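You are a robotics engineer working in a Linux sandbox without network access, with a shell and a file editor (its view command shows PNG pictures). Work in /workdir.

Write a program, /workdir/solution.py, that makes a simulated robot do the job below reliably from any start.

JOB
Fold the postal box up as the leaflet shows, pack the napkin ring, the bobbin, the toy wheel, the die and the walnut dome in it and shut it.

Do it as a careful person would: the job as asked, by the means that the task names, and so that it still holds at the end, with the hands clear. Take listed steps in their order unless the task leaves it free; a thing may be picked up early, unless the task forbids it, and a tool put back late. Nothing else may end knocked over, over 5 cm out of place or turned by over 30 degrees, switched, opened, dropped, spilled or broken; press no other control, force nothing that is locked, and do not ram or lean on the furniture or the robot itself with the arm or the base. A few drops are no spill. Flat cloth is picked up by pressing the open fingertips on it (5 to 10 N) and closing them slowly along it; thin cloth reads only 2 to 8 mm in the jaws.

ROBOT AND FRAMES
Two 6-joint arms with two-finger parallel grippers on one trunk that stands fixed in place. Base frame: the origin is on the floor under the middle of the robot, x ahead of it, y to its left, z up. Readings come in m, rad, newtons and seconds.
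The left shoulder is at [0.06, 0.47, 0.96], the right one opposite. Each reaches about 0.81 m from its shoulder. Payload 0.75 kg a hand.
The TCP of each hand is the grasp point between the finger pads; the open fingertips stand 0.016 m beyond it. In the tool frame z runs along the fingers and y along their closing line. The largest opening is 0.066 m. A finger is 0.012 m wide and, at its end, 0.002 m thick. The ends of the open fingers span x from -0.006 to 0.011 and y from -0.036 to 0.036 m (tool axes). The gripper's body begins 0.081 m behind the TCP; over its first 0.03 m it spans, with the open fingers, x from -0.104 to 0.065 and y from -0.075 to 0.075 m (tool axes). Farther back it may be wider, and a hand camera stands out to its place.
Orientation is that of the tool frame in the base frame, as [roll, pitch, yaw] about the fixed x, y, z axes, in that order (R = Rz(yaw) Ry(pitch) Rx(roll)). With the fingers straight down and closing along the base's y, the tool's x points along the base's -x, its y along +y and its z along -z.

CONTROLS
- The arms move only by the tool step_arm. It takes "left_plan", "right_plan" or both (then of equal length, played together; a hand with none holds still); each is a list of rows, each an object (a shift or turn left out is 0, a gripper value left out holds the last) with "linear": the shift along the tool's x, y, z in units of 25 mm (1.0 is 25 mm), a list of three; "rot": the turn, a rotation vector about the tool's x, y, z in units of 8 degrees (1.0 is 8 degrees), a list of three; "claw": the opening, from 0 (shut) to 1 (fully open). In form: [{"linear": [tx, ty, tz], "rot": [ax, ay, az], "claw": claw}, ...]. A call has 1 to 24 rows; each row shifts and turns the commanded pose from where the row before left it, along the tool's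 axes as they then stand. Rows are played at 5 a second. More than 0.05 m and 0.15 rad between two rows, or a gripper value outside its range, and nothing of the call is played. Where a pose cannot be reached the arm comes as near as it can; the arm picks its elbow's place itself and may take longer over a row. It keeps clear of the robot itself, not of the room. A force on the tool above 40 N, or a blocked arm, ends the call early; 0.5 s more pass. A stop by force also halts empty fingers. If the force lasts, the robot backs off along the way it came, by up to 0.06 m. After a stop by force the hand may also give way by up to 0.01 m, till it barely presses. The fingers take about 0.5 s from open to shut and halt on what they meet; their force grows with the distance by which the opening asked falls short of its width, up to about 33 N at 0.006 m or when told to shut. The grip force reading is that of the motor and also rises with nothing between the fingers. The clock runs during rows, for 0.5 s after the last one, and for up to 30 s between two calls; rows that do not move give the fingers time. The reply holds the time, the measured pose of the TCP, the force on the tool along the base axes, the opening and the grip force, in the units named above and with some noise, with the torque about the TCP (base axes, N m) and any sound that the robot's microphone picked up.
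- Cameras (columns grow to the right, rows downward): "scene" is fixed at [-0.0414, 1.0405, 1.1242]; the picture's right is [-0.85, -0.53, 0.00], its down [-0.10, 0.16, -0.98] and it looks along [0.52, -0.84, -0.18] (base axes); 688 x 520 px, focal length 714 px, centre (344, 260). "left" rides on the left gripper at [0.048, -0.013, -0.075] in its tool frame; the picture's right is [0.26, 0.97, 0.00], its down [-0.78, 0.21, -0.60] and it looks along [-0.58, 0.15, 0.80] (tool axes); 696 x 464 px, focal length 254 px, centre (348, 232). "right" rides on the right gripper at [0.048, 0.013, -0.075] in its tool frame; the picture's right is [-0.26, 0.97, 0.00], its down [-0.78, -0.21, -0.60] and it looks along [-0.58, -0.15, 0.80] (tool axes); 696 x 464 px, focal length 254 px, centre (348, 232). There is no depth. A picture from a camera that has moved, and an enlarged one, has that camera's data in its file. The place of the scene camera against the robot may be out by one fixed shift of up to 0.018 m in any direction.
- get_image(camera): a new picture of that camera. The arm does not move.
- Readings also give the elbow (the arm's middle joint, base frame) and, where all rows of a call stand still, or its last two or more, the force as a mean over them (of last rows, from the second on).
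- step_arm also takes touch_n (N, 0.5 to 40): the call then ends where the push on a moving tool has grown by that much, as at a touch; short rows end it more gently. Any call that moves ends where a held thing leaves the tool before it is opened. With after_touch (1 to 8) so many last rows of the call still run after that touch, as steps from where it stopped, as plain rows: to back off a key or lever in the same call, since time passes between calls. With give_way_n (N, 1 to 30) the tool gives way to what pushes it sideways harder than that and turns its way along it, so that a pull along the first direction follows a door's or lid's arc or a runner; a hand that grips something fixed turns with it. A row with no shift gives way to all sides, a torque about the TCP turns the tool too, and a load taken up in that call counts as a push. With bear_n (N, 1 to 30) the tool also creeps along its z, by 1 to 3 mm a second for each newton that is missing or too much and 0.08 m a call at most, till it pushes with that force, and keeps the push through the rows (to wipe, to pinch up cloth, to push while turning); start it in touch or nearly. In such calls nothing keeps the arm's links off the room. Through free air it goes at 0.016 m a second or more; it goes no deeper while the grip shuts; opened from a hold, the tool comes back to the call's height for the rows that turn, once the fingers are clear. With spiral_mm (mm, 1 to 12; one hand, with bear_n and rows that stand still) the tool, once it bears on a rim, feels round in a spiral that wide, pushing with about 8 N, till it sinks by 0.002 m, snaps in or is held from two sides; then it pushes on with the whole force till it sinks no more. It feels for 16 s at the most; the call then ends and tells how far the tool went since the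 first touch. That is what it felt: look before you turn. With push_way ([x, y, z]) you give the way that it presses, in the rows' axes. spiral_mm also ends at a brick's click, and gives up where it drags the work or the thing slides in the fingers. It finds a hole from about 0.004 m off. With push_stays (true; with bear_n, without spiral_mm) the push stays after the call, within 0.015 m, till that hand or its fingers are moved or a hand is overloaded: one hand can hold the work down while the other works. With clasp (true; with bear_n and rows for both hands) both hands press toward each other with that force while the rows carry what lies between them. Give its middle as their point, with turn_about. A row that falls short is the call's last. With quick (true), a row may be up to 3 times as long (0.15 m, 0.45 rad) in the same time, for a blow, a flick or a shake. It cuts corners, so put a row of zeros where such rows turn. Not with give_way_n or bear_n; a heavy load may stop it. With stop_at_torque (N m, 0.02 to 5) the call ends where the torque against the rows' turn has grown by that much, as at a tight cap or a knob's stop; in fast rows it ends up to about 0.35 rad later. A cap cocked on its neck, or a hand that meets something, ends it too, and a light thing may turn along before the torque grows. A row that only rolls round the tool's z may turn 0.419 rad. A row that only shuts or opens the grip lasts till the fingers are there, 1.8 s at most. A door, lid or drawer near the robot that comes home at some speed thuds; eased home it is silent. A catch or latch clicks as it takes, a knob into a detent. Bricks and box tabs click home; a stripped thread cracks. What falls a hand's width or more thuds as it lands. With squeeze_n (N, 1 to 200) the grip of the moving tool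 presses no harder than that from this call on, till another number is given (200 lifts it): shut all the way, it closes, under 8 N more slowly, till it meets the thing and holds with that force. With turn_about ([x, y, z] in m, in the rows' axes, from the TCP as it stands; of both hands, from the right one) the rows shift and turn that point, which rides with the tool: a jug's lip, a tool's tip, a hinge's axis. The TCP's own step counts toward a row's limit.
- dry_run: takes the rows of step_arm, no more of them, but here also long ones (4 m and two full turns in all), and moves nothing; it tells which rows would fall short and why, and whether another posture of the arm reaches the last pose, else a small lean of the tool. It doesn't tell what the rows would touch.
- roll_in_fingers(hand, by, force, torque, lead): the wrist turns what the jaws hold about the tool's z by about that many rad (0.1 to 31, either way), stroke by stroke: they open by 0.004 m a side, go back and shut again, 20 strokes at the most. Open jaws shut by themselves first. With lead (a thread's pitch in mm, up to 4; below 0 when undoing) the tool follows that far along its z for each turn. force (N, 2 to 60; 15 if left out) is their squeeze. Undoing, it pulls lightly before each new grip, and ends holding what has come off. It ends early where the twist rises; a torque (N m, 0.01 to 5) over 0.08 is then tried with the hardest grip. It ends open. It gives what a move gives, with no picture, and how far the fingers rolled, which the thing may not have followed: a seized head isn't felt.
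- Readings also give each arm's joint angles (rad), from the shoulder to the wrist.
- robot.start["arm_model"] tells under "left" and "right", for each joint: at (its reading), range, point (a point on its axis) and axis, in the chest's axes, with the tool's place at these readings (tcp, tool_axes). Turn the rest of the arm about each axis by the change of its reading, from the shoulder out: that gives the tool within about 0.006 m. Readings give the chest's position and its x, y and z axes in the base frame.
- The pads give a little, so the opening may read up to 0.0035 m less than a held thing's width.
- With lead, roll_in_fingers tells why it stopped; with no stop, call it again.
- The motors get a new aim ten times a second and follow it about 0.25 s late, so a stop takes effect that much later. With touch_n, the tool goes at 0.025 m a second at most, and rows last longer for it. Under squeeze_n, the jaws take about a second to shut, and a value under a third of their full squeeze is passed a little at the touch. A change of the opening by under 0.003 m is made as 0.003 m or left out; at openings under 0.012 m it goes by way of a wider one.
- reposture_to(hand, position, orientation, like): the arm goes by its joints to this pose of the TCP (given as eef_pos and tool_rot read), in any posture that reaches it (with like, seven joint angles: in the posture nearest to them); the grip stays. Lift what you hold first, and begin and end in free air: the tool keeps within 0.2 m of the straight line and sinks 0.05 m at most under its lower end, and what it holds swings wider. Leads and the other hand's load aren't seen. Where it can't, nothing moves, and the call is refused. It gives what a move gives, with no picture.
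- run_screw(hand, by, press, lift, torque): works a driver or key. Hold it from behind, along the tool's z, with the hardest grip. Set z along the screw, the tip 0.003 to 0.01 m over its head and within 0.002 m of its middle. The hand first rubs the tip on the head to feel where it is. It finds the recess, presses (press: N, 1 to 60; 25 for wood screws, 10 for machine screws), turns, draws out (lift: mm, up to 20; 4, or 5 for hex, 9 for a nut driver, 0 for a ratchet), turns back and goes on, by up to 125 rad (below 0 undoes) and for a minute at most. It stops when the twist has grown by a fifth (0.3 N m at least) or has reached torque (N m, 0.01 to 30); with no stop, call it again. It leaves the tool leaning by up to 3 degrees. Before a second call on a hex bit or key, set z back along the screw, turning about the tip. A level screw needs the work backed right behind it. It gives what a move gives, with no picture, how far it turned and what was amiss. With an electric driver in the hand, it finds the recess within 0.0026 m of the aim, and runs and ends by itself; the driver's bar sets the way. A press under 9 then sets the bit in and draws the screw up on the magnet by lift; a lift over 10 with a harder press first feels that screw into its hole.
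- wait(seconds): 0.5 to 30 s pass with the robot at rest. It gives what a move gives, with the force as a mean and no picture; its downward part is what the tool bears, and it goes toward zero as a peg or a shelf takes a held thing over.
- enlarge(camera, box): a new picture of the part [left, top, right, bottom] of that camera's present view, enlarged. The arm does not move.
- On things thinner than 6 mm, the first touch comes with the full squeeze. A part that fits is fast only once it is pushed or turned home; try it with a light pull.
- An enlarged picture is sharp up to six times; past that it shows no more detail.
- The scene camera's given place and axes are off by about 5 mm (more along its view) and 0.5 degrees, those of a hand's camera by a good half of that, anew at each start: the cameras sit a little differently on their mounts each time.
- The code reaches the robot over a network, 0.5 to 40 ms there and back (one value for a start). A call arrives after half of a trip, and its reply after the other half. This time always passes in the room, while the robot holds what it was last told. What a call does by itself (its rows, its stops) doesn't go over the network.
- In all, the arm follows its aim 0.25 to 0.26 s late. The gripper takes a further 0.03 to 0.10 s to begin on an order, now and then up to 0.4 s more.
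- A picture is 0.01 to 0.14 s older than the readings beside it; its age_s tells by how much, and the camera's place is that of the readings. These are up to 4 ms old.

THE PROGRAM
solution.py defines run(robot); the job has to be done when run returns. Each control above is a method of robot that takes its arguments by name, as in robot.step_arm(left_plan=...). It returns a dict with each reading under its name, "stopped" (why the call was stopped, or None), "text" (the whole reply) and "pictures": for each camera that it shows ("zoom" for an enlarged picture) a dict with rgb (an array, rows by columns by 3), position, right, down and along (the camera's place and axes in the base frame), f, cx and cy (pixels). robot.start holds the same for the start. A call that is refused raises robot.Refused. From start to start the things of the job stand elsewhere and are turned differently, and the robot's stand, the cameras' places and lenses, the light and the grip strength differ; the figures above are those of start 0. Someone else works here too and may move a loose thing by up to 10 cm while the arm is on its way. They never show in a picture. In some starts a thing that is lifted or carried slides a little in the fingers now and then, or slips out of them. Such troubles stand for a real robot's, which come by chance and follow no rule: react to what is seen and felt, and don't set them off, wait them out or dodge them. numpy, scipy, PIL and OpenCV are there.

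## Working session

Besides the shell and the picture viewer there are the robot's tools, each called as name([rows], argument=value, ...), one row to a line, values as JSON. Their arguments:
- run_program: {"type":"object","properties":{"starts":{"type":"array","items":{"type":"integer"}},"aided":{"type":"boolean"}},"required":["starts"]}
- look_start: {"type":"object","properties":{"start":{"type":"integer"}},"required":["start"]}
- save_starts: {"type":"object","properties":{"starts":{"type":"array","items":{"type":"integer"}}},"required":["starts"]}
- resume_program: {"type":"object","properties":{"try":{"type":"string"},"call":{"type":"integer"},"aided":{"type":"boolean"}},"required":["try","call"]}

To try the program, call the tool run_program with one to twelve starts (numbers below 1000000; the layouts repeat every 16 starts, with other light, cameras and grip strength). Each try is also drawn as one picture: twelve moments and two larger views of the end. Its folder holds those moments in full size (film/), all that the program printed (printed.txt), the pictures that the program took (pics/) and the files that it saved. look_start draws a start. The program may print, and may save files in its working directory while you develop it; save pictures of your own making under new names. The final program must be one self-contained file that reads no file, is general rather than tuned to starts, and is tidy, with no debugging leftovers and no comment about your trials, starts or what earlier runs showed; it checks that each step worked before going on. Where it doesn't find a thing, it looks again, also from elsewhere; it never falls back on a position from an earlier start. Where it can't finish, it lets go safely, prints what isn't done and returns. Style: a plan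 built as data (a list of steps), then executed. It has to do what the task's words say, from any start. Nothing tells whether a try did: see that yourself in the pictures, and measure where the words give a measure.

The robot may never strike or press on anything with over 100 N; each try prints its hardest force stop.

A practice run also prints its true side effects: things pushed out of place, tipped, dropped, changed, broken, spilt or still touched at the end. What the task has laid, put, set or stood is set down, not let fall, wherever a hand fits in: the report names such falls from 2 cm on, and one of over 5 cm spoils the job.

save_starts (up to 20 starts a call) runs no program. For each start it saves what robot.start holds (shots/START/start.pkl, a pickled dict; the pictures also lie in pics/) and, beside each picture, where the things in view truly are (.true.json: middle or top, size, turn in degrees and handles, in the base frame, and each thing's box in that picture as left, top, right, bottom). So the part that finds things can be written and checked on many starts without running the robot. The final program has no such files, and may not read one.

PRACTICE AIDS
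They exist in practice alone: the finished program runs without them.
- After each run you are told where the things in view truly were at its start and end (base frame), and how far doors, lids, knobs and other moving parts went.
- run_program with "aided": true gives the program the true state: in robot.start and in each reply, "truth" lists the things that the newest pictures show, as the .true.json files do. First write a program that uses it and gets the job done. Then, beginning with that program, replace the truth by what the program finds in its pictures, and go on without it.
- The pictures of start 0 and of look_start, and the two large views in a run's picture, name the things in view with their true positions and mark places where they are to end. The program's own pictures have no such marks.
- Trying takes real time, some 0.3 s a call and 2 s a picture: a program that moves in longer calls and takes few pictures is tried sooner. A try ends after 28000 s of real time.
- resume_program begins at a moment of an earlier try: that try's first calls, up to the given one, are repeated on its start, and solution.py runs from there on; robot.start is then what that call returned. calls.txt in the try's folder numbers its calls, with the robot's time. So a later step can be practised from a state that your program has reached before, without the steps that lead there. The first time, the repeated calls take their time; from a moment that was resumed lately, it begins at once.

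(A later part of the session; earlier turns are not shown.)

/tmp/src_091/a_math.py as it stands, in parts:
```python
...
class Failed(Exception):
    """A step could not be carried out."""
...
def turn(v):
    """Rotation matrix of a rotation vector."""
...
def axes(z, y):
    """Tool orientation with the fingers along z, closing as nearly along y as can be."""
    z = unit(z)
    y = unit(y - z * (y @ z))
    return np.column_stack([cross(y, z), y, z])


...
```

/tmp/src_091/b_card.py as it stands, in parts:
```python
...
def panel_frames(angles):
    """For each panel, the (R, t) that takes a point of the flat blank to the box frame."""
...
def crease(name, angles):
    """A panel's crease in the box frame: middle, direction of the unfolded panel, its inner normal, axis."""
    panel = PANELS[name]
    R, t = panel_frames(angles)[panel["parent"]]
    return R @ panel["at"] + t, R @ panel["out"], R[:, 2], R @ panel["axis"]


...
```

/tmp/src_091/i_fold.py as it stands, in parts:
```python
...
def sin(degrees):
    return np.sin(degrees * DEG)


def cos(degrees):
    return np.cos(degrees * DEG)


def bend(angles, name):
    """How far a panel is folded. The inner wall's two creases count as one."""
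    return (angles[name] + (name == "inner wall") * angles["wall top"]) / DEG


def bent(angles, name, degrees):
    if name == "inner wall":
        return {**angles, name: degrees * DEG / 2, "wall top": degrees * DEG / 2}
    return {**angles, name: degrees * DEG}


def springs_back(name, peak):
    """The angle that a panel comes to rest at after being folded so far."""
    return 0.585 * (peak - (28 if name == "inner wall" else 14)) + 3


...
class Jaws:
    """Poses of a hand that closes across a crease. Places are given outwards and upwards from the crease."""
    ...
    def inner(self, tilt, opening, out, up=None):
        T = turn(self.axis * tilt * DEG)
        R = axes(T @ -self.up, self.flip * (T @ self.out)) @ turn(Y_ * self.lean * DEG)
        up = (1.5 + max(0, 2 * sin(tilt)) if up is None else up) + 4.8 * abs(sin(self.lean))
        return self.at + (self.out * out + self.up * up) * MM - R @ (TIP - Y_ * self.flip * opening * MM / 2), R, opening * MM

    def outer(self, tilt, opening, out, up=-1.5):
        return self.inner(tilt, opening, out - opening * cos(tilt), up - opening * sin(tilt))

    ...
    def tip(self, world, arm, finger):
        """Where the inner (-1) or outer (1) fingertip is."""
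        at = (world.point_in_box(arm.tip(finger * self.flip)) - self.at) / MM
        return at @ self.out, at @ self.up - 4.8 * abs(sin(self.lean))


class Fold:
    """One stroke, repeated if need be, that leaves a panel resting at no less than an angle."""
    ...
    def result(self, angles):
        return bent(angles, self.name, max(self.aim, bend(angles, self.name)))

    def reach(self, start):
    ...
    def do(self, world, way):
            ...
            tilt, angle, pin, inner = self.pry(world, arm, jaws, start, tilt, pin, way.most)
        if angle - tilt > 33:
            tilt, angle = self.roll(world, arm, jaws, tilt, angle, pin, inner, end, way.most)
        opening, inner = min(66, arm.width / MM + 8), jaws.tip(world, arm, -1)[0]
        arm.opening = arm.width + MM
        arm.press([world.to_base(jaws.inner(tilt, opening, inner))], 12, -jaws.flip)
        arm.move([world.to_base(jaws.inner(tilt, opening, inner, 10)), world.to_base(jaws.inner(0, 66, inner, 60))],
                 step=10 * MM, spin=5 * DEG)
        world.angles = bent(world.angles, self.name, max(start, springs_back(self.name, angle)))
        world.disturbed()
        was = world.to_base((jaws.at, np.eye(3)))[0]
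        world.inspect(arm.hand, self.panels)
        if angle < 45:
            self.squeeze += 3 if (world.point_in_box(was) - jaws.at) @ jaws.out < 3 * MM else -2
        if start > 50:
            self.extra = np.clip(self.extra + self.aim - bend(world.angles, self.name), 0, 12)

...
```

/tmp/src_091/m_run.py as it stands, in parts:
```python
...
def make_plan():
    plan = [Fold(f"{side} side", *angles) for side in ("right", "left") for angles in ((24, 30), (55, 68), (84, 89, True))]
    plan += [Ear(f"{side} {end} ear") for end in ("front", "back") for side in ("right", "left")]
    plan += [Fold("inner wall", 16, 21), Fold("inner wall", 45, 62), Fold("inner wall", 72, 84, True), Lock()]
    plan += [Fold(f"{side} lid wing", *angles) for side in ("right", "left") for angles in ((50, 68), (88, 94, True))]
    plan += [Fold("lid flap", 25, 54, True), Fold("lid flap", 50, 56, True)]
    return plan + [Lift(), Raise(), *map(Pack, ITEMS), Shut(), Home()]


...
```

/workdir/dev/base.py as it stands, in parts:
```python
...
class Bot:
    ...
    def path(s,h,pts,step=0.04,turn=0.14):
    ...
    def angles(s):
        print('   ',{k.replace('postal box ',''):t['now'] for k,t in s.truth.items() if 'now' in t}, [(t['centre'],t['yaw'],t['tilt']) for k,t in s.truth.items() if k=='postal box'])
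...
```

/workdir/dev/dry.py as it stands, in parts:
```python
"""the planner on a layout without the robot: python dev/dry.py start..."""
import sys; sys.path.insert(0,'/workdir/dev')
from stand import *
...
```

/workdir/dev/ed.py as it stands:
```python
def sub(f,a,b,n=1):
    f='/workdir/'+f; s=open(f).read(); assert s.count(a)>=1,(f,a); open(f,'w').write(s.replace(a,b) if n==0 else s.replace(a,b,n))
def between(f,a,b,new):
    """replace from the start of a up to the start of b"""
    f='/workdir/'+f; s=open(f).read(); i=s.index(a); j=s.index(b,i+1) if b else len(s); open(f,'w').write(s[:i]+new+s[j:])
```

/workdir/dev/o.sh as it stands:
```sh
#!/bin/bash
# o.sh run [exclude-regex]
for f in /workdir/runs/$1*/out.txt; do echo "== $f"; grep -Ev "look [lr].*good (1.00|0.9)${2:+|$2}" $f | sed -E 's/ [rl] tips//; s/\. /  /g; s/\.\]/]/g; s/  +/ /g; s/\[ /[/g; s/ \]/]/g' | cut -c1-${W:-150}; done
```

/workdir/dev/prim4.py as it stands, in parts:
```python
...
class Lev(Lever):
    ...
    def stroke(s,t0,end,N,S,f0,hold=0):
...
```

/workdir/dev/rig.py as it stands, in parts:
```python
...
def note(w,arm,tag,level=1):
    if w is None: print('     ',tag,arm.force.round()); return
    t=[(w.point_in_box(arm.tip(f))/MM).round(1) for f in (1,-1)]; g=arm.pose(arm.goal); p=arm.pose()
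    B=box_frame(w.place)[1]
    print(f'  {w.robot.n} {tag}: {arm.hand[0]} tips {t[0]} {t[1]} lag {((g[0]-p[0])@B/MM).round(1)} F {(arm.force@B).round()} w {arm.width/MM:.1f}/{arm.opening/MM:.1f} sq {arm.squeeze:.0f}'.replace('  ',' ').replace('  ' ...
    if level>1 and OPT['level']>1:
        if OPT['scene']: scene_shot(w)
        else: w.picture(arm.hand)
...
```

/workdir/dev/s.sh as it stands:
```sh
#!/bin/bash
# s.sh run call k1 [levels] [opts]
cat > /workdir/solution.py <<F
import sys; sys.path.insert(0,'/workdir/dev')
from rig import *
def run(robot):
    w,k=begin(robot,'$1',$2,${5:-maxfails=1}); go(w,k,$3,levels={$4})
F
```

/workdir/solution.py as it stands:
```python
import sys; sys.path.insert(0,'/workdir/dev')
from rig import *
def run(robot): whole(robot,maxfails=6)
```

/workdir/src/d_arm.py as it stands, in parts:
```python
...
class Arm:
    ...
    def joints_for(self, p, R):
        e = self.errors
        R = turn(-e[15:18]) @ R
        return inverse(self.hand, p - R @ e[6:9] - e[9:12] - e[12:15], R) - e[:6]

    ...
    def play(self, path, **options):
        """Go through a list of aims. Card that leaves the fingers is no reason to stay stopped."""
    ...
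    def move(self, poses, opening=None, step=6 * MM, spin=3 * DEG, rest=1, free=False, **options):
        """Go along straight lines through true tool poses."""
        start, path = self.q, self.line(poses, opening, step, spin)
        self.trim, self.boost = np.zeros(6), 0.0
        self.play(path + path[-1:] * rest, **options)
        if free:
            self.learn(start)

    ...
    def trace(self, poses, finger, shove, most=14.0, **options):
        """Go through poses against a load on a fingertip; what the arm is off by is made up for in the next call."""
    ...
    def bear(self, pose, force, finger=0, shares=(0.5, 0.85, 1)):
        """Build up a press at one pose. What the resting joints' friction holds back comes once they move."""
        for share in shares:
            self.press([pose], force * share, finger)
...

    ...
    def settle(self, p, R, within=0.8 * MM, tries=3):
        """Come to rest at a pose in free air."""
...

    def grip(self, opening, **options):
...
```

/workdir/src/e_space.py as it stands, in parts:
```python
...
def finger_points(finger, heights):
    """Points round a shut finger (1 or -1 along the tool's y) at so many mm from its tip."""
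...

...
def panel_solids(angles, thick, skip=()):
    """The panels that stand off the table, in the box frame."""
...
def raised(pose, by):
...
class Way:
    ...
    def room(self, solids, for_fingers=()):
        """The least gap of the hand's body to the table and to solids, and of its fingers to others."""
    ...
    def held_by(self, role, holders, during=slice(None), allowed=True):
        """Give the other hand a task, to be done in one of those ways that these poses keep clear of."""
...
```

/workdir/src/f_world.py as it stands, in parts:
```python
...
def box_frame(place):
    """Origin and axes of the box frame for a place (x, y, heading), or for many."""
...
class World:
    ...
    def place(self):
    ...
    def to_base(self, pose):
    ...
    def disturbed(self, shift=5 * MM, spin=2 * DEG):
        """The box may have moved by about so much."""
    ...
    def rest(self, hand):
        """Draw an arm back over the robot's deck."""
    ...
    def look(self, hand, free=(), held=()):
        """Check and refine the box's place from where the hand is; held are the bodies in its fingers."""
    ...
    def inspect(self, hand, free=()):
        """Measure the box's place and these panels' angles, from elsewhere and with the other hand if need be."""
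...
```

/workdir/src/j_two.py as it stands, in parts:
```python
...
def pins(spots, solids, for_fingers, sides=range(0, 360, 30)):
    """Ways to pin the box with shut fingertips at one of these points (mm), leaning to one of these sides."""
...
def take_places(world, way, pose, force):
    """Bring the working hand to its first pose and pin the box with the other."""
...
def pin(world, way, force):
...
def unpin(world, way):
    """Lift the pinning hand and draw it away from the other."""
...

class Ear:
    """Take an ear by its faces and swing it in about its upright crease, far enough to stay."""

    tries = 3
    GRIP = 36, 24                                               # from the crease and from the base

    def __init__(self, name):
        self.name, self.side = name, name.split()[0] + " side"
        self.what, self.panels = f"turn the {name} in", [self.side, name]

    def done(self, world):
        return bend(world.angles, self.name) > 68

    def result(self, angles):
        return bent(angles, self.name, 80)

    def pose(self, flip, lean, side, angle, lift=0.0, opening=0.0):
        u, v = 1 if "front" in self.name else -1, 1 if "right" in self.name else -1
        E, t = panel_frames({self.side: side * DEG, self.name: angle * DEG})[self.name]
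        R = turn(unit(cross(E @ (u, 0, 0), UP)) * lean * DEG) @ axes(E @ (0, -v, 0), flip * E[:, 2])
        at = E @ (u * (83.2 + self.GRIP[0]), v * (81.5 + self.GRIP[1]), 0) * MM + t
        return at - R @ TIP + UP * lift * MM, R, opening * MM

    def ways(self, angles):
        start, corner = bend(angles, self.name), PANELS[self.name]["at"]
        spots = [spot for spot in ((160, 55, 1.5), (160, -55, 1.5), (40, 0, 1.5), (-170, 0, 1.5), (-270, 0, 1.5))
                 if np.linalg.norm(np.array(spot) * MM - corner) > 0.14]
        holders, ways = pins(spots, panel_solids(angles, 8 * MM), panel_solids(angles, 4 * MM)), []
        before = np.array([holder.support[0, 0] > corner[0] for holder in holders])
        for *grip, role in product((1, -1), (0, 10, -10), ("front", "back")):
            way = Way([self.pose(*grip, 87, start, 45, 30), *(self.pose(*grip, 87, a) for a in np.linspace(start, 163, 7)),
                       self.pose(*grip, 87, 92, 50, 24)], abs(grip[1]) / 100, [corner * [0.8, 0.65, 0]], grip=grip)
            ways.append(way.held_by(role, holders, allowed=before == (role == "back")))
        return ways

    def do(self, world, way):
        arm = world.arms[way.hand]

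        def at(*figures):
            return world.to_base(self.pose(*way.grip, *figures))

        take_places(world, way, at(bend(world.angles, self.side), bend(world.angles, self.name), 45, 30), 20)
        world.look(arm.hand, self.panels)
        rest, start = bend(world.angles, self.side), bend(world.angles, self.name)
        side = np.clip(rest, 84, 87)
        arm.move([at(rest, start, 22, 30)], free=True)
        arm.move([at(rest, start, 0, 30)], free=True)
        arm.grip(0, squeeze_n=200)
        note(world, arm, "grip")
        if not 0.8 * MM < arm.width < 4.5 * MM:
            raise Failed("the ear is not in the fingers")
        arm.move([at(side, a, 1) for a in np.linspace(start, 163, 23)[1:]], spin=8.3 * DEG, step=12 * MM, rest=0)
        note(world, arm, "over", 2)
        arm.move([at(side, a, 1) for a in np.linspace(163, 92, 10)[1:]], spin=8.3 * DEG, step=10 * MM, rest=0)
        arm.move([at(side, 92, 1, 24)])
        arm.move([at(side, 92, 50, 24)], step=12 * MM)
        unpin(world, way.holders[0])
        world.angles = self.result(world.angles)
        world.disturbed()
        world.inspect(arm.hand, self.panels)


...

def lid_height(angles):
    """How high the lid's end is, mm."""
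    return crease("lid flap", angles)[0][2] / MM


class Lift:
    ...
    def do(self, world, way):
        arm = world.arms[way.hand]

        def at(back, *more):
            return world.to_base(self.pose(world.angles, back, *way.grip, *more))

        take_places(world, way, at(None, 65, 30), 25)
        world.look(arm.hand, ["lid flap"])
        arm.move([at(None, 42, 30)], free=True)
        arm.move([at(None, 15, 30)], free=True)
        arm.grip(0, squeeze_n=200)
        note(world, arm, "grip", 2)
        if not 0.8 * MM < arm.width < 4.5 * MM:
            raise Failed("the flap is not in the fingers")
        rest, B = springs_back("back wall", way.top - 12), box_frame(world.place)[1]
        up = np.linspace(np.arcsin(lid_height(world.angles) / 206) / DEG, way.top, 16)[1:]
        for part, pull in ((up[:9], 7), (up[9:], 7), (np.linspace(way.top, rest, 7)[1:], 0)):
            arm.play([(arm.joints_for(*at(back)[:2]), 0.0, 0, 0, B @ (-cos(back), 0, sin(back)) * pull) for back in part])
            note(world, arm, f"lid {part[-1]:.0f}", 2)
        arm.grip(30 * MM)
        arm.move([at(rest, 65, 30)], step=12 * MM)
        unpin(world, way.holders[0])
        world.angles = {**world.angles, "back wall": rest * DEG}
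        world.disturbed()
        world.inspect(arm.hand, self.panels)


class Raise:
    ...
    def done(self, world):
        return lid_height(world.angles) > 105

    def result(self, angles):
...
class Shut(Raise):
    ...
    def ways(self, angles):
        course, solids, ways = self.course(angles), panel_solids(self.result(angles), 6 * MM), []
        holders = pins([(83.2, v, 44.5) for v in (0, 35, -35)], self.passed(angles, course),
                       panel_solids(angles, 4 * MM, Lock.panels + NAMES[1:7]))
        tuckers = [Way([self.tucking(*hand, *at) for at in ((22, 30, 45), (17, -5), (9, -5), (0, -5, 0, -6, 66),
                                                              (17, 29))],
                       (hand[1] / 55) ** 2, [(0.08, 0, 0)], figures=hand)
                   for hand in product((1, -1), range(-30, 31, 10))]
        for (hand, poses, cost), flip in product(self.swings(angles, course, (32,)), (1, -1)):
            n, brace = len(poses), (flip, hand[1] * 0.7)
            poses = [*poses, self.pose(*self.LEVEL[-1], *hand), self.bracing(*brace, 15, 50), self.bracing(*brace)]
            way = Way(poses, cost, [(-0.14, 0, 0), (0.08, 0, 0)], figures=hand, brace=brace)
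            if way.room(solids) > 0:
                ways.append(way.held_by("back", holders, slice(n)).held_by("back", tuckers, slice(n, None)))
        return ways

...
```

```bash
cd /workdir; python - <<'E'
import sys; sys.path.insert(0,'/workdir/dev')
from ed import *
between('src/j_two.py','class Ear:','def lid_height','''class Ear:
    """Push an ear round its upright crease with one finger, and at last pinch it against the side wall."""

    tries = 3
    HOLD = 28, 21                                               # from the crease and from the base
    PEAK = 171

    def __init__(self, name):
        self.name, self.side = name, name.split()[0] + " side"
        self.what, self.panels = f"turn the {name} in", [self.side, name]
        self.u, self.v = 1 if "front" in name else -1, 1 if "right" in name else -1

    def done(self, world):
        return bend(world.angles, self.name) > 80

    def result(self, angles):
        return bent(angles, self.name, 88)

    def pose(self, flip, lean, side, angle, off=0.0, lift=0.0, opening=40):
        """The pose that sets the inner finger against the ear at this angle, or so far off it."""
        frames = panel_frames({self.side: side * DEG, self.name: angle * DEG})
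        (E, t), wall = frames[self.name], frames[self.side][0]
        R = axes(wall @ (0, -self.v, 0), flip * wall[:, 2]) @ turn(Y_ * lean * DEG)
        finger = (finger_points(flip, (0, (41 - self.HOLD[1]) / cos(lean))) - TIP) @ R.T @ E
        at = np.array([self.u * (83.2 + self.HOLD[0]), self.v * (81.5 + self.HOLD[1]), -1.5 - off]) * MM
        at -= (finger[:, 0].mean(), 0, finger[:, 2].max())
        return E @ at + t - R @ (TIP + Y_ * flip * opening * MM / 2) + UP * lift * MM, R, opening * MM

    def ways(self, angles):
        spots = [(-40 * self.u, 0, 1.5), (0, -25 * self.v, 1.5), (165 * self.u, -50 * self.v, 1.5)] + [(-250, 0, 1.5)] * (self.u < 0)
        solids, ways = panel_solids(angles, 8 * MM), []
        holders = pins(spots, solids, panel_solids(angles, 4 * MM))
        before = np.array([holder.support[0, 0] > 0.083 * self.u for holder in holders])
        for *grip, role in product((1, -1), (0, 12, -12, 24, -24, 33, -33), ("front", "back")):
            way = Way([self.pose(*grip, 87, -14, 12, 45), *(self.pose(*grip, 87, a) for a in (-14, 45, 95, 150)),
                       self.pose(*grip, 87, self.PEAK, opening=8), self.pose(*grip, 87, 85, 4, 50)],
                      (grip[1] / 55) ** 2, [(0.066 * self.u, 0.053 * self.v, 0)], grip=grip)
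            if way.room(solids) > 0:
                ways.append(way.held_by(role, holders, allowed=before == (role == "back")))
        return ways

    def do(self, world, way):
        arm, side = world.arms[way.hand], np.clip(bend(world.angles, self.side), 84, 88)

        def at(*figures, **more):
            return world.to_base(self.pose(*way.grip, side, *figures, **more))

        take_places(world, way, at(-14, 12, 45), 22)
        world.look(arm.hand, self.panels)
        arm.move([at(-14, 12, 24)], free=True)
        arm.move([at(-14, 12)], free=True)
        if arm.pose()[0][2] > at(-14, 12)[0][2] + 11 * MM:
            raise Failed("the finger does not get down beside the ear")
        for arc in (range(-14, 90, 12), range(94, 150, 12)):
            arm.move([at(a) for a in arc], step=8 * MM, rest=0, squeeze_n=200)
            note(world, arm, f"ear {arc[-1]}", 2)
        gap = 3 + (self.HOLD[0] + 5) * sin(self.PEAK)
        arm.move([at(155, opening=26), at(self.PEAK, opening=gap)], step=4 * MM, rest=2)
        note(world, arm, "pinched", 2)
        arm.move([at(155, opening=26), *(at(a) for a in (135, 120, 105, 90)), at(85, 4)], step=8 * MM, rest=0)
        arm.move([at(85, 4, 50)], step=12 * MM)
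        unpin(world, way.holders[0])
        world.angles = self.result(world.angles)
        world.disturbed()
        world.inspect(arm.hand, self.panels)


FRONT = ["front wall", "wall top", "inner wall"]


def front_profile(front, top, inner):
    """Where the front wall, the wall's top and the inner wall end, outwards and upwards from the front crease."""
    slopes = np.cumsum([front, top, inner])
    return np.cumsum(np.c_[cos(slopes), sin(slopes)] * [[43], [7], [40]], 0)


def wedging(jaws, tilt, opening, edge):
    """Poses that bring the outer fingertip round a raised edge and behind it."""
    along, off = np.array([-sin(tilt), cos(tilt)]), np.array([cos(tilt), sin(tilt)])
    return [jaws.outer(tilt, opening, *np.maximum(edge + a * along + b * off, (-99, 1)))
            for a, b in ((52, 13), (14, 13), (-6, 13), (-19, 1.5))]


def wedge(world, arm, poses):
    """Go through the poses that wedging gives, from the first one on."""
    _, near, beside, behind = map(world.to_base, poses)
    arm.move([near], step=8 * MM, free=True)
    arm.settle(*near[:2], tries=1)
    arm.move([beside, behind], step=4 * MM)
    note(world, arm, "wedged", 2)


class Bend:
    """Take the inner wall by its faces and lead it round, so that it or the front wall stays bent."""

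    tries, panels = 3, FRONT

    def __init__(self, name, least, aim):
        self.name, self.least, self.aim, self.what = name, least, aim, f"bend the {name} to {least} degrees"

    def done(self, world):
        return bend(world.angles, self.name) >= self.least

    def result(self, angles):
        return bent(angles, self.name, self.aim)

    @staticmethod
    def held(jaws, front, slope, opening=0.0, up=-20.0):
        """The hold with the front wall and the inner wall at these slopes, and the tips so far from its edge."""
        edge = front_profile(front, *[(slope - front) / 2] * 2)[-1]
        at = edge + up * np.array([cos(slope), sin(slope)]) + opening / 2 * np.array([sin(slope), -cos(slope)])
        return jaws.outer(slope - 90, opening, *at)

    def course(self, angles, most):
        """The two walls' slopes as the hand takes hold, at the most, and as it lets go."""
        front, fold = bend(angles, "front wall"), bend(angles, "inner wall")
        if self.name == "inner wall":
            return (0, max(front + fold, 45)), (0, most), (0, springs_back(self.name, most))
        return (front, front + fold), (48, most), (self.aim, min(most, self.aim + fold))

    @staticmethod
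    def approach(jaws, angles):
        slopes = [angles[name] / DEG for name in FRONT]
        return wedging(jaws, max(sum(slopes), 45) - 90, 36, front_profile(*slopes)[-1])

    def ways(self, angles):
        solids, ways = panel_solids(angles, 8 * MM, FRONT), []
        holders = pins([(-20, 0, 1.5), (-45, 0, 1.5)], solids, panel_solids(angles, 4 * MM))
        for most, along, flip, lean in product((120, 108), (0, 15, -15), (1, -1), range(-27, 28, 9)):
            jaws = Jaws("front wall", angles, along, flip, lean)
            down, (first, far, last) = self.approach(jaws, angles), self.course(angles, most)
            way = Way([down[0], down[-1], *(self.held(jaws, *at) for at in np.linspace(first, far, 3)),
                       self.held(jaws, *last, 26, 30)], (lean / 50) ** 2 + abs(along) / 200 + (120 - most) / 80,
                      [jaws.at + jaws.out * 0.045 * (self.name == "inner wall")], jaws=jaws, most=most)
            if way.room(solids) > 0:
                ways.append(way.held_by("front", holders))
        return ways

    def do(self, world, way):
        arm, jaws = world.arms[way.hand], way.jaws
        take_places(world, way, world.to_base(self.approach(jaws, world.angles)[0]), 25)
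        world.look(arm.hand, self.panels)
        wedge(world, arm, self.approach(jaws, world.angles))
        first, far, last = self.course(world.angles, way.most)
        arm.move([world.to_base(self.held(jaws, *first, 6))], step=4 * MM)
        arm.grip(0, squeeze_n=200)
        note(world, arm, "grip", 2)
        if not 0.8 * MM < arm.width < 5.5 * MM:
            raise Failed("the inner wall is not in the fingers")
        for start, end, down in ((first, far, 6 * (self.name == "inner wall")), (far, last, 0)):
            slopes = np.linspace(start, end, int(np.abs(np.subtract(end, start)).max() / 5) + 2)
            arm.play([(arm.joints_for(*world.to_base(self.held(jaws, *at))[:2]), 0.0, 0, 0, -UP * down) for at in slopes])
            note(world, arm, f"led {end}", 2)
        arm.grip(26 * MM)
        arm.move([world.to_base(self.held(jaws, *last, 26, 30))], step=12 * MM)
        unpin(world, way.holders[0])
        world.angles = bent(world.angles, self.name, last[self.name == "inner wall"])
        world.disturbed()
        world.inspect(arm.hand, self.panels)


class Lock:
    """Sweep the front wall up with the outer fingertip and roll the inner wall over the ears with the inner."""

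    tries, panels = 4, FRONT
    what = "lock the front wall"
    clicked = False

    def done(self, world):
        return self.clicked or bend(world.angles, "front wall") > 82 and bend(world.angles, "inner wall") > 166

    def result(self, angles):
        return {**angles, **dict.fromkeys([*FRONT, "right front ear", "left front ear"], 90 * DEG)}

    @staticmethod
    def approach(jaws, angles, tilt):
        corners = front_profile(*(angles[name] / DEG for name in FRONT))[:2]
        return wedging(jaws, tilt, 66, corners.mean(0) + (1.5, 0))

    @staticmethod
    def swept(jaws, tilt, angle):
        return jaws.outer(tilt, 66, 28 * cos(angle) + 1.5 * sin(angle), 28 * sin(angle))

    @staticmethod
    def hooked(jaws, tilt, angle):
        """The pose that holds the front wall upright and the inner wall at an angle to it."""
        top = np.interp(angle, (60, 140, 180), (22, 52, 90))
        out, up = -7 * sin(top) - 30 * sin(angle) + 1.5 * cos(angle), 43 + 7 * cos(top) + 30 * cos(angle) + 1.5 * sin(angle)
        tilt = np.clip(np.arctan2(28 - up, 2.5 - out) / DEG, tilt, 5)
        return jaws.inner(tilt, (2.5 - out) / cos(tilt), out, up)

    def ways(self, angles):
        solids, ways = panel_solids(angles, 8 * MM, FRONT), []
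        holders = pins([(0, 0, 1.5), (-20, 0, 1.5)], solids, panel_solids(angles, 4 * MM))
        pressers = pins([(83.2, v, 47.5) for v in (-62, 62)], solids, (), (90, 115, 245, 270))
        pressers = [way for way in pressers if abs(way.R[0, 1, 1]) > 0.6]       # the tips' width lies across the ridge
        for tilt, along, flip, lean in product((-45, -37), (0, 22, -22), (1, -1), range(-36, 37, 9)):
            jaws = Jaws("front wall", angles, along, flip, lean)
            down, roll = self.approach(jaws, angles, tilt), [self.hooked(jaws, tilt, a) for a in (72, 105, 135, 178)]
            way = Way([down[0], *down[2:], self.swept(jaws, tilt, 87), *roll, raised(roll[-1], 0.06)],
                      (lean / 55) ** 2 + (tilt + 45) / 40 + abs(along) / 300, [jaws.at], jaws=jaws, tilt=tilt)
            if way.room(solids) > 0:
                ways.append(way.held_by("front", holders, slice(6)).held_by("front", pressers, slice(7, 8)))
        return ways

    def do(self, world, way):
        arm, jaws, (holder, presser) = world.arms[way.hand], way.jaws, way.holders
        take_places(world, way, world.to_base(self.approach(jaws, world.angles, way.tilt)[0]), 25)
        world.look(arm.hand, self.panels)
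        inwards = -box_frame(world.place)[1] @ jaws.out
        self.raise_wall(world, arm, way, inwards)
        start, arm.clicked = bend(world.angles, "inner wall"), False
        for a in (min(start, 80) - 8, 78, 91, 104, 116, 128, 140, 152, 168):
            if a == 116:
                unpin(world, holder)
            force = inwards * np.interp(a, (70, 100), (7, 0)) - UP * np.interp(a, (start, start + 20), (0, 5))
            arm.trace([world.to_base(self.hooked(jaws, way.tilt, a))], -jaws.flip * (a < 135), force, squeeze_n=200)
            note(world, arm, f"roll {a:.0f}")
            if np.linalg.norm(arm.pose(arm.goal)[0] - arm.pose()[0]) > 16 * MM:
                raise Failed("the inner wall does not go over")
        world.angles = {**self.result(world.angles), "wall top": 48 * DEG, "inner wall": 120 * DEG}
        world.place[:2] += (inwards * (2.5 - jaws.tip(world, arm, 1)[0]) * MM)[:2]
        world.disturbed(2 * MM, DEG)
        self.click(world, arm, presser)
        self.clicked, (p, R) = arm.clicked, arm.pose()
        arm.move([(p + UP * 0.085, R)], step=12 * MM)
        if not self.clicked:
            world.angles = bent({**world.angles, "front wall": 48 * DEG}, "inner wall", 92)
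        world.disturbed(8 * MM, 3 * DEG)
        world.rest(holder.hand)
        if self.clicked:
            world.angles = self.result(world.angles)
        world.inspect(arm.hand, FRONT * (not self.clicked))

    def raise_wall(self, world, arm, way, inwards):
        jaws, start = way.jaws, bend(world.angles, "front wall")
        wedge(world, arm, self.approach(jaws, world.angles, way.tilt))
        for arc in ((8, 16, 24, 32, 40), (48, 55, 62, 68), (74, 79, 83), (86, 87)):
            force, arc = 7 * (inwards * sin(arc[-1]) + UP * cos(arc[-1])), [a for a in arc if a > start - 15]
            if arc:
                arm.trace([world.to_base(self.swept(jaws, way.tilt, a)) for a in arc], jaws.flip, force, most=5)
                note(world, arm, f"sweep {arc[-1]:.0f}")
        out, up = jaws.tip(world, arm, 1)
        note(world, arm, "upright", 2)
        if out > 14 or up > 40:
            raise Failed("the front wall does not come up")

    @staticmethod
    def click(world, arm, presser):
        """Press on the wall's top with the other hand and work the fingers till the tabs click into their slots."""
        if arm.clicked:
            return arm.grip(26 * MM)
        with suppress(Failed):
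            pin(world, presser, 29)
            for opening in (9.5, 14, 6, 14, 9.5, 14):
                note(world, arm, "pressed", 2)
                if arm.clicked:
                    break
                arm.grip(opening * MM)
                if opening > 10:
                    arm.other.bear(world.to_base(presser.pose(1)), 32, shares=(1,))
                    note(world, arm.other, "more")
        if arm.clicked:
            arm.grip(26 * MM)
        unpin(world, presser)
        arm.grip(26 * MM if arm.clicked else OPEN)


''')
sub('src/j_two.py','Lock.panels + NAMES','FRONT + NAMES',1)
sub('src/m_run.py','''    plan += [Fold("inner wall", 16, 21), Fold("inner wall", 45, 62), Fold("inner wall", 72, 84, True), Lock()]
''','''    plan += [Fold("inner wall", 16, 21), Bend("inner wall", 40, 54), Fold("inner wall", 74, 84, True)]
    plan += [Bend("front wall", 16, 23), Lock()]
''',1)
sub('src/i_fold.py','''        return bent(angles, self.name, max(self.aim, bend(angles, self.name)))
''','''        return self.left_at(angles, self.aim)

    def left_at(self, angles, degrees):
        """The card's angles after a stroke. The flat walls bend a side's ears back as it goes over."""
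        ears = {NAMES[k]: -13 * DEG for k in CARRIED[self.name][1:] if self.stiff}
        return bent({**angles, **ears}, self.name, max(degrees, bend(angles, self.name)))
''',1)
sub('src/i_fold.py','''        world.angles = bent(world.angles, self.name, max(start, springs_back(self.name, angle)))
''','''        world.angles = self.left_at(world.angles, springs_back(self.name, angle))
''',1)
sub('src/j_two.py','''        return lid_height(world.angles) > 105
''','''        return lid_height(world.angles) > 105 and bend(world.angles, "back wall") > 28
''',1)
sub('src/j_two.py','((up[:9], 7), (up[9:], 7),','((up[:9], 9), (up[9:], 9),',1)
E
cat dev/lib.py; export OMP_NUM_THREADS=1; (python dev/dry.py 1 3 & python dev/dry.py 2 4; wait) 2>&1 | cut -c1-400
```

```text
import sys,pickle,glob,json,time
for f in sorted(glob.glob('/workdir/src/[a-y]_*.py')): exec(compile(open(f).read(),f,'exec'))
np.set_printoptions(linewidth=200,suppress=True)
def start_of(n):
    s=pickle.load(open(f'/workdir/shots/{n}/start.pkl','rb')); T={}
    for f in glob.glob(f'/workdir/shots/{n}/pics/*.true.json'):
        for t in json.load(open(f))['things']: T[t['name']]=t
    return s,T
1 61s pnR34:1.0 ptR24:0.2 pbR34:0.9 D10 0 D11 8 D12 D1 9 D25 15 D12 16 D12 19 pdR42:0.1 20 D8 23 PnR34:0.5 24 PbR12:0.4 25 PtR24:0.2 26 PdR12:0.5 27 PwR24:1.0 28 low [(0.24, 25), (0.25, 16), (0.38, 28)]
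2 79s pnR24:1.1 ptR24:0.8 pdR24:1.2 D11 0 pbR42:0.3 D7 8 D11 9 pdR24:1.0 D26 15 D10 23 PnR24:1.0 24 PbR42:0.3 25 PtR12:0.3 26 PdR12:1.2 27 PwR24:1.0 28 low [(0.33, 25), (0.4, 24), (0.61, 28)]
3 65s ptR24:0.9 D10 D2 0 D10 8 D12 D2 9 D22 D5 15 pbR24:0.8 16 pnR34:0.0 17 D4 23 PnR0:0.9 24 PbR12:1.0 25 PtR24:0.5 26 PdR42:0.2 27 PwR24:0.7 28 low [(0.24, 26), (0.46, 3), (0.71, 27)]
4 61s pnR24:1.1 ptR49:0.5 D11 0 D2 7 pbR42:0.4 pwR34:0.5 D6 8 D10 9 D28 15 D19 23 PnR24:1.0 24 PbR42:0.2 25 PtR12:0.4 26 PdR12:1.1 27 PwR34:0.5 28 low [(0.4, 24), (0.49, 25), (0.56, 27)]
```

```bash
cd /workdir; dev/s.sh 091_start2 220 15 '6:2,8:2,11:2,13:2,14:2' 'maxfails=1,scene=True'
```

```text
(no output)
```

resume_program(try="091_start2", call=220, aided=true)

```text
start 2: the program ran to its end; ended at 565 s after 51 calls; force stops 0; side effects: spice lid2 was pushed out of place; spice pin block was pushed out of place; post box right front ear is still touched; picture: runs/094_start2/film.png
truly, at the start (base frame, m): postal box middle [0.293, -0.206, 0.741], turned 138.0 degrees; napkin ring middle [0.449, 0.036, 0.754], turned -128.0 degrees; postal box inside top [0.292, -0.207, 0.743], turned 138.0 degrees; bobbin middle [0.49, 0.09, 0.756], turned -117.0 degrees; toy wheel middle [0.46, -0.045, 0.75], turned -143.0 degrees; die middle [0.545, -0.037, 0.755], turned -132.0 degrees; walnut dome middle [0.59, -0.097, 0.754], turned -157.0 degrees; leaflet middle [0.411, -0.426, 0.873], turned -135.0 degrees; postal box left side middle [0.369, -0.275, 0.741], turned to 0.0 degrees (shut 90.0, open 0.0); postal box left front ear middle [0.444, -0.194, 0.741], turned to -0.0 degrees (shut 90.0, open 0.0); postal box right front ear middle [0.292, -0.055,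 0.741], turned to -0.0 degrees (shut 90.0, open 0.0); postal box left back ear middle [0.296, -0.355, 0.741], turned to 0.0 degrees (shut 90.0, open 0.0); postal box inner wall middle [0.4, -0.089, 0.741], turned to 0.0 degrees (shut 90.0, open 0.0); postal box wall top middle [0.383, -0.107, 0.741], turned to 0.0 degrees (shut 90.0, open 0.0); postal box front wall middle [0.366, -0.126, 0.741], turned to -0.0 degrees (shut 90.0, open 0.0); postal box back wall middle [0.22, -0.286, 0.741], turned to -0.0 degrees (shut 90.0, open 0.0)
truly, at the end (base frame, m): postal box middle [0.556, 0.258, 0.834], turned -111.0 degrees; napkin ring middle [0.659, 0.12, 0.754], turned 179.0 degrees; bobbin middle [0.601, -0.047, 0.756], turned 19.0 degrees; toy wheel middle [0.622, -0.166, 0.75], turned -159.0 degrees; die middle [0.622, -0.016, 0.755], turned -137.0 degrees; walnut dome middle [0.591, -0.097, 0.754], turned -157.0 degrees; postal box right front ear middle [0.444, 0.205, 0.896], turned to -79.3 degrees (shut 90.0, open 0.0); postal box right side middle [0.532, 0.229, 0.905], turned to 100.1 degrees (shut 90.0, open 0.0); postal box front wall middle [0.457, 0.244, 0.794], turned to -1.3 degrees (shut 90.0, open 0.0); postal box wall top middle [0.434, 0.24, 0.785], turned to 0.0 degrees (shut 90.0, open 0.0); postal box inner wall middle [0.411, 0.237, 0.776], turned to 1.0 degrees (shut 90.0, open 0.0); postal box right back ear middle [0.627, 0.238, 0.952], turned to -23.1 degrees (shut 90.0, open 0.0); postal box back wall middle [0.654, 0.276, 0.876], turned to 14.9 degrees (shut 90.0, open 0.0); postal box left front ear middle [0.466, 0.31, 0.743], turned to 10.1 degrees (shut 90.0, open 0.0); postal box left side middle [0.569, 0.326, 0.779], turned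 to 77.9 degrees (shut 90.0, open 0.0); postal box right lid wing middle [0.72, 0.253, 0.999], turned to -0.9 degrees (shut 90.0, open 0.0)
truly, parts that move: postal box left side turns from 90 (shut) to 0 (open) degrees: 0 at the start, 0 to 152 on the way, 77.9 at the end; postal box left front ear turns from 90 (shut) to 0 (open) degrees: -0 at the start, -40.5 to 10.1 on the way, 10.1 at the end; postal box right front ear turns from 90 (shut) to 0 (open) degrees: -0 at the start, -79.3 to 49.5 on the way, -79.3 at the end; postal box left back ear turns from 90 (shut) to 0 (open) degrees: 0 at the start, -41 to 0.3 on the way, -22.6 at the end; postal box inner wall turns from 90 (shut) to 0 (open) degrees: 0 at the start, 0 to 3.9 on the way, 1 at the end; postal box wall top turns from 90 (shut) to 0 (open) degrees: 0 at the start, 0 to 2.3 on the way, 0 at the end; postal box front wall turns from 90 (shut) to 0 (open) degrees: -0 at the start, -13.6 to 0.3 on the way, -1.3 at the end; postal box back wall turns from 90 (shut) to 0 (open) degrees: -0 at the start, -11.4 to 33.5 on the way, 14.9 at the end
```

```bash
cd /workdir; W=170 dev/o.sh 094; ls runs/094*/ | head -30
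```

```text
== /workdir/runs/094_start2/out.txt
MARK 220 0s 0s [6] turn the right front ear in
 route from [0.198 0.319] 44 -> here left cost 0.00 score 1.30 {'grip': [1, 0]} 
 224 look: no fit
 230 pin: [-38.9 0.5 0.2] [-43 0.5 0.2] lag [0.9 -0.5 1.3] F [-4 -0 22] w 4.1/4.0 sq 0
 234 ear 82: [112.2 68 18.2] [111.4 105.8 17.3] lag [-10.4 -5.6 3.3] F [6 19 7] w 37.8/40.0 sq 0
 T 235 {right front ear: 14, back wall: 2, right side: 119, front wall: -6, wall top: 2, inner wall: 3}
 236 ear 142: [113.1 64.1 18.2] [110.4 102 17.3] lag [-43.3 -0.9 3.4] F [17 5 5] w 38.0/40.0 sq 0
 T 237 {right side: 122, front wall: -8, inner wall: 4, box: (0.362, -0.09, 43.0, 2)}
 238 pinched: [109.2 74 18.2] [108.7 80.9 17.9] lag [-51.3 3.3 3.2] F [20 12 4] w 7.0/8.2 sq 0
 T 239 {right front ear: 10, back wall: 1, front wall: -4, right side: 118, wall top: 1, inner wall: 2, box: (0.358, -0.089, 45.0, 1)}
 T 244 {back wall: -11, right front ear: 29, lid: 1, front wall: -14, wall top: 0, inner wall: 1, right lid wing: -8, box: (0.402, -0.103, 48.0, 14)}
 doubt 11.0 244 look: no fit
 T 247 {right front ear: -2, front wall: -2, right side: 114, right back ear: -50, back wall: 34, box: (0.367, -0.167, 44.0, 47)}
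 doubt 11.2 247 look: no fit
 T 252 {right front ear: -17, right side: 53, front wall: -1, right back ear: -23, back wall: 7, box: (0.341, 0.481, 194.0, 74), napkin ring: (0.659, 0.12, 0.754, 0), bob
 doubt 6.7 252 look r n 106 good 0.00 UNSOUND dx [0 0 0] err [24.6 -572.8] -150.3 {'right side': (126, 53), 'right front ear': (89, -17)}
 T 255 {left back ear: -18}
 T 257 {right front ear: 24, right side: 68, left side: 84, back wall: 18, box: (0.549, 0.081, 132.0, 40)}
 doubt 11.7 257 look l n 229 good 0.00 UNSOUND dx [3.5 -0 0] err [-108.1 -42.9] -100.4 {'right side': (88, 68), 'right front ear': (88, 24)}
Trying to turn the right front ear in: the box can't be made out.
 T 259 {right front ear: 22, right side: 69, box: (0.548, 0.077, 130.0, 40)}
 doubt 10.9 259 look l n 186 good 0.00 UNSOUND dx [-1.1 0 -0] err [-103 -36.4] -98.2 {'right side': (92, 69), 'right front ear': (88, 22)}
 T 261 {right front ear: 50, right side: 88, back wall: 23, box: (0.609, 0.073, 116.0, 35)}
 doubt 11.1 261 look l n 134 good 0.09 UNSOUND dx [-2.9 2.1 -0] err [-174.8 -26.5] -89.8 {'right side': (120, 88), 'right front ear': (88, 50)}
 T 266 {right front ear: -18, right side: 56, back wall: 6, left back ear: -13, box: (0.341, 0.488, 189.0, 71), bobbin: (0.601, -0.047, 0.756, 0)}
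 doubt 6.5 266 look r n 196 good 0.01 UNSOUND dx [-4.6 -35.3 -0] err [84 -417.8] -153.0 {'right side': (126, 56), 'right front ear': (88, -18)}
 T 271 {right front ear: -79, right side: 100, back wall: 15, left front ear: 10, left side: 78, right lid wing: -1, box: (0.556, 0.258, 159.0, 59)}
 doubt 11.9 271 look l n 68 good 0.00 UNSOUND dx [0 0 0] err [-116 -202] -127.3 {'right side': (96, 100), 'right front ear': (88, -79)}
Trying to turn the right front ear in: the box can't be made out.
Traceback (most recent call last):
 File "/workdir/dev/rig.py", line 104, in go
 OPT['step']=k; OPT['level']=levels.get(k,1); mark(w,k,plan[k].what); carry_out(w,P,plan[k:])
 ~~~~~~~~~^^^^^^^^^^^^^^
 File "/workdir/src/m_run.py", line 53, in carry_out
 take_stock(world, step)
 ~~~~~~~~~~^^^^^^^^^^^^^
 File "/workdir/dev/rig.py", line 75, in counted_stock
 if OPT['fails']>OPT.get('maxfails',2): raise SystemExit
 ^^^^^^^^^^^^^^^^
SystemExit
calls.txt
film
film.png
log.pkl
mark220.pkl
out.txt
p0224.png
p0231.png
p0244.png
p0247.png
p0252.png
p0255.png
p0257.png
p0259.png
p0261.png
p0266.png
p0269.png
p0271.png
pics
pics.pkl
printed.txt
s0235.png
s0237.png
s0239.png
shots.pkl
solution.py
```

View /workdir/runs/094_start2/film.png

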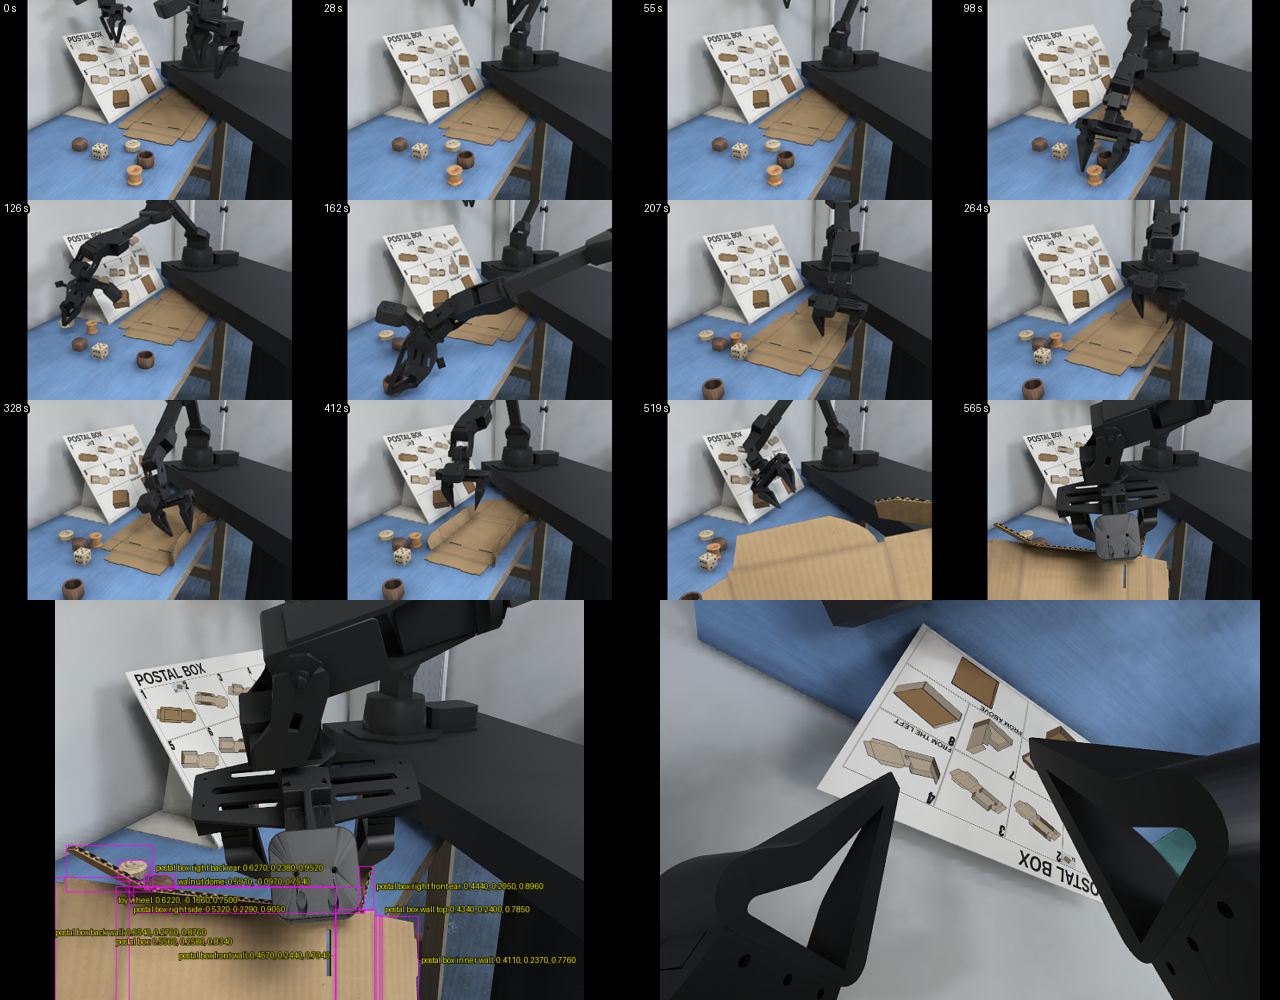

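```bash
cd /workdir; cat dev/mont.py; python - <<'E'
import cv2,numpy as np
d='runs/094_start2/'
ims=[cv2.resize(cv2.imread(d+n),(640,480)) for n in('s0235.png','s0237.png','s0239.png','p0244.png')]
cv2.imwrite('/tmp/m.png',np.vstack([np.hstack(ims[:2]),np.hstack(ims[2:])]))
E
```

```text
import sys,glob
from PIL import Image, ImageDraw
def mont(files,out,cols=2,scale=1.0):
    ims=[Image.open(f).convert('RGB') for f in files]
    w=int(max(i.width for i in ims)*scale); h=int(max(i.height for i in ims)*scale)
    W=Image.new('RGB',(w*cols,h*((len(ims)+cols-1)//cols)))
    for k,(i,f) in enumerate(zip(ims,files)):
        i=i.resize((int(i.width*scale),int(i.height*scale)),Image.LANCZOS)
        ImageDraw.Draw(i).text((3,3),f.split('/')[-1],fill=(255,255,0))
        W.paste(i,((k%cols)*w,(k//cols)*h))
    W.save(out)
if __name__=='__main__':
    mont(sys.argv[4:],sys.argv[1],int(sys.argv[2]),float(sys.argv[3]))
```

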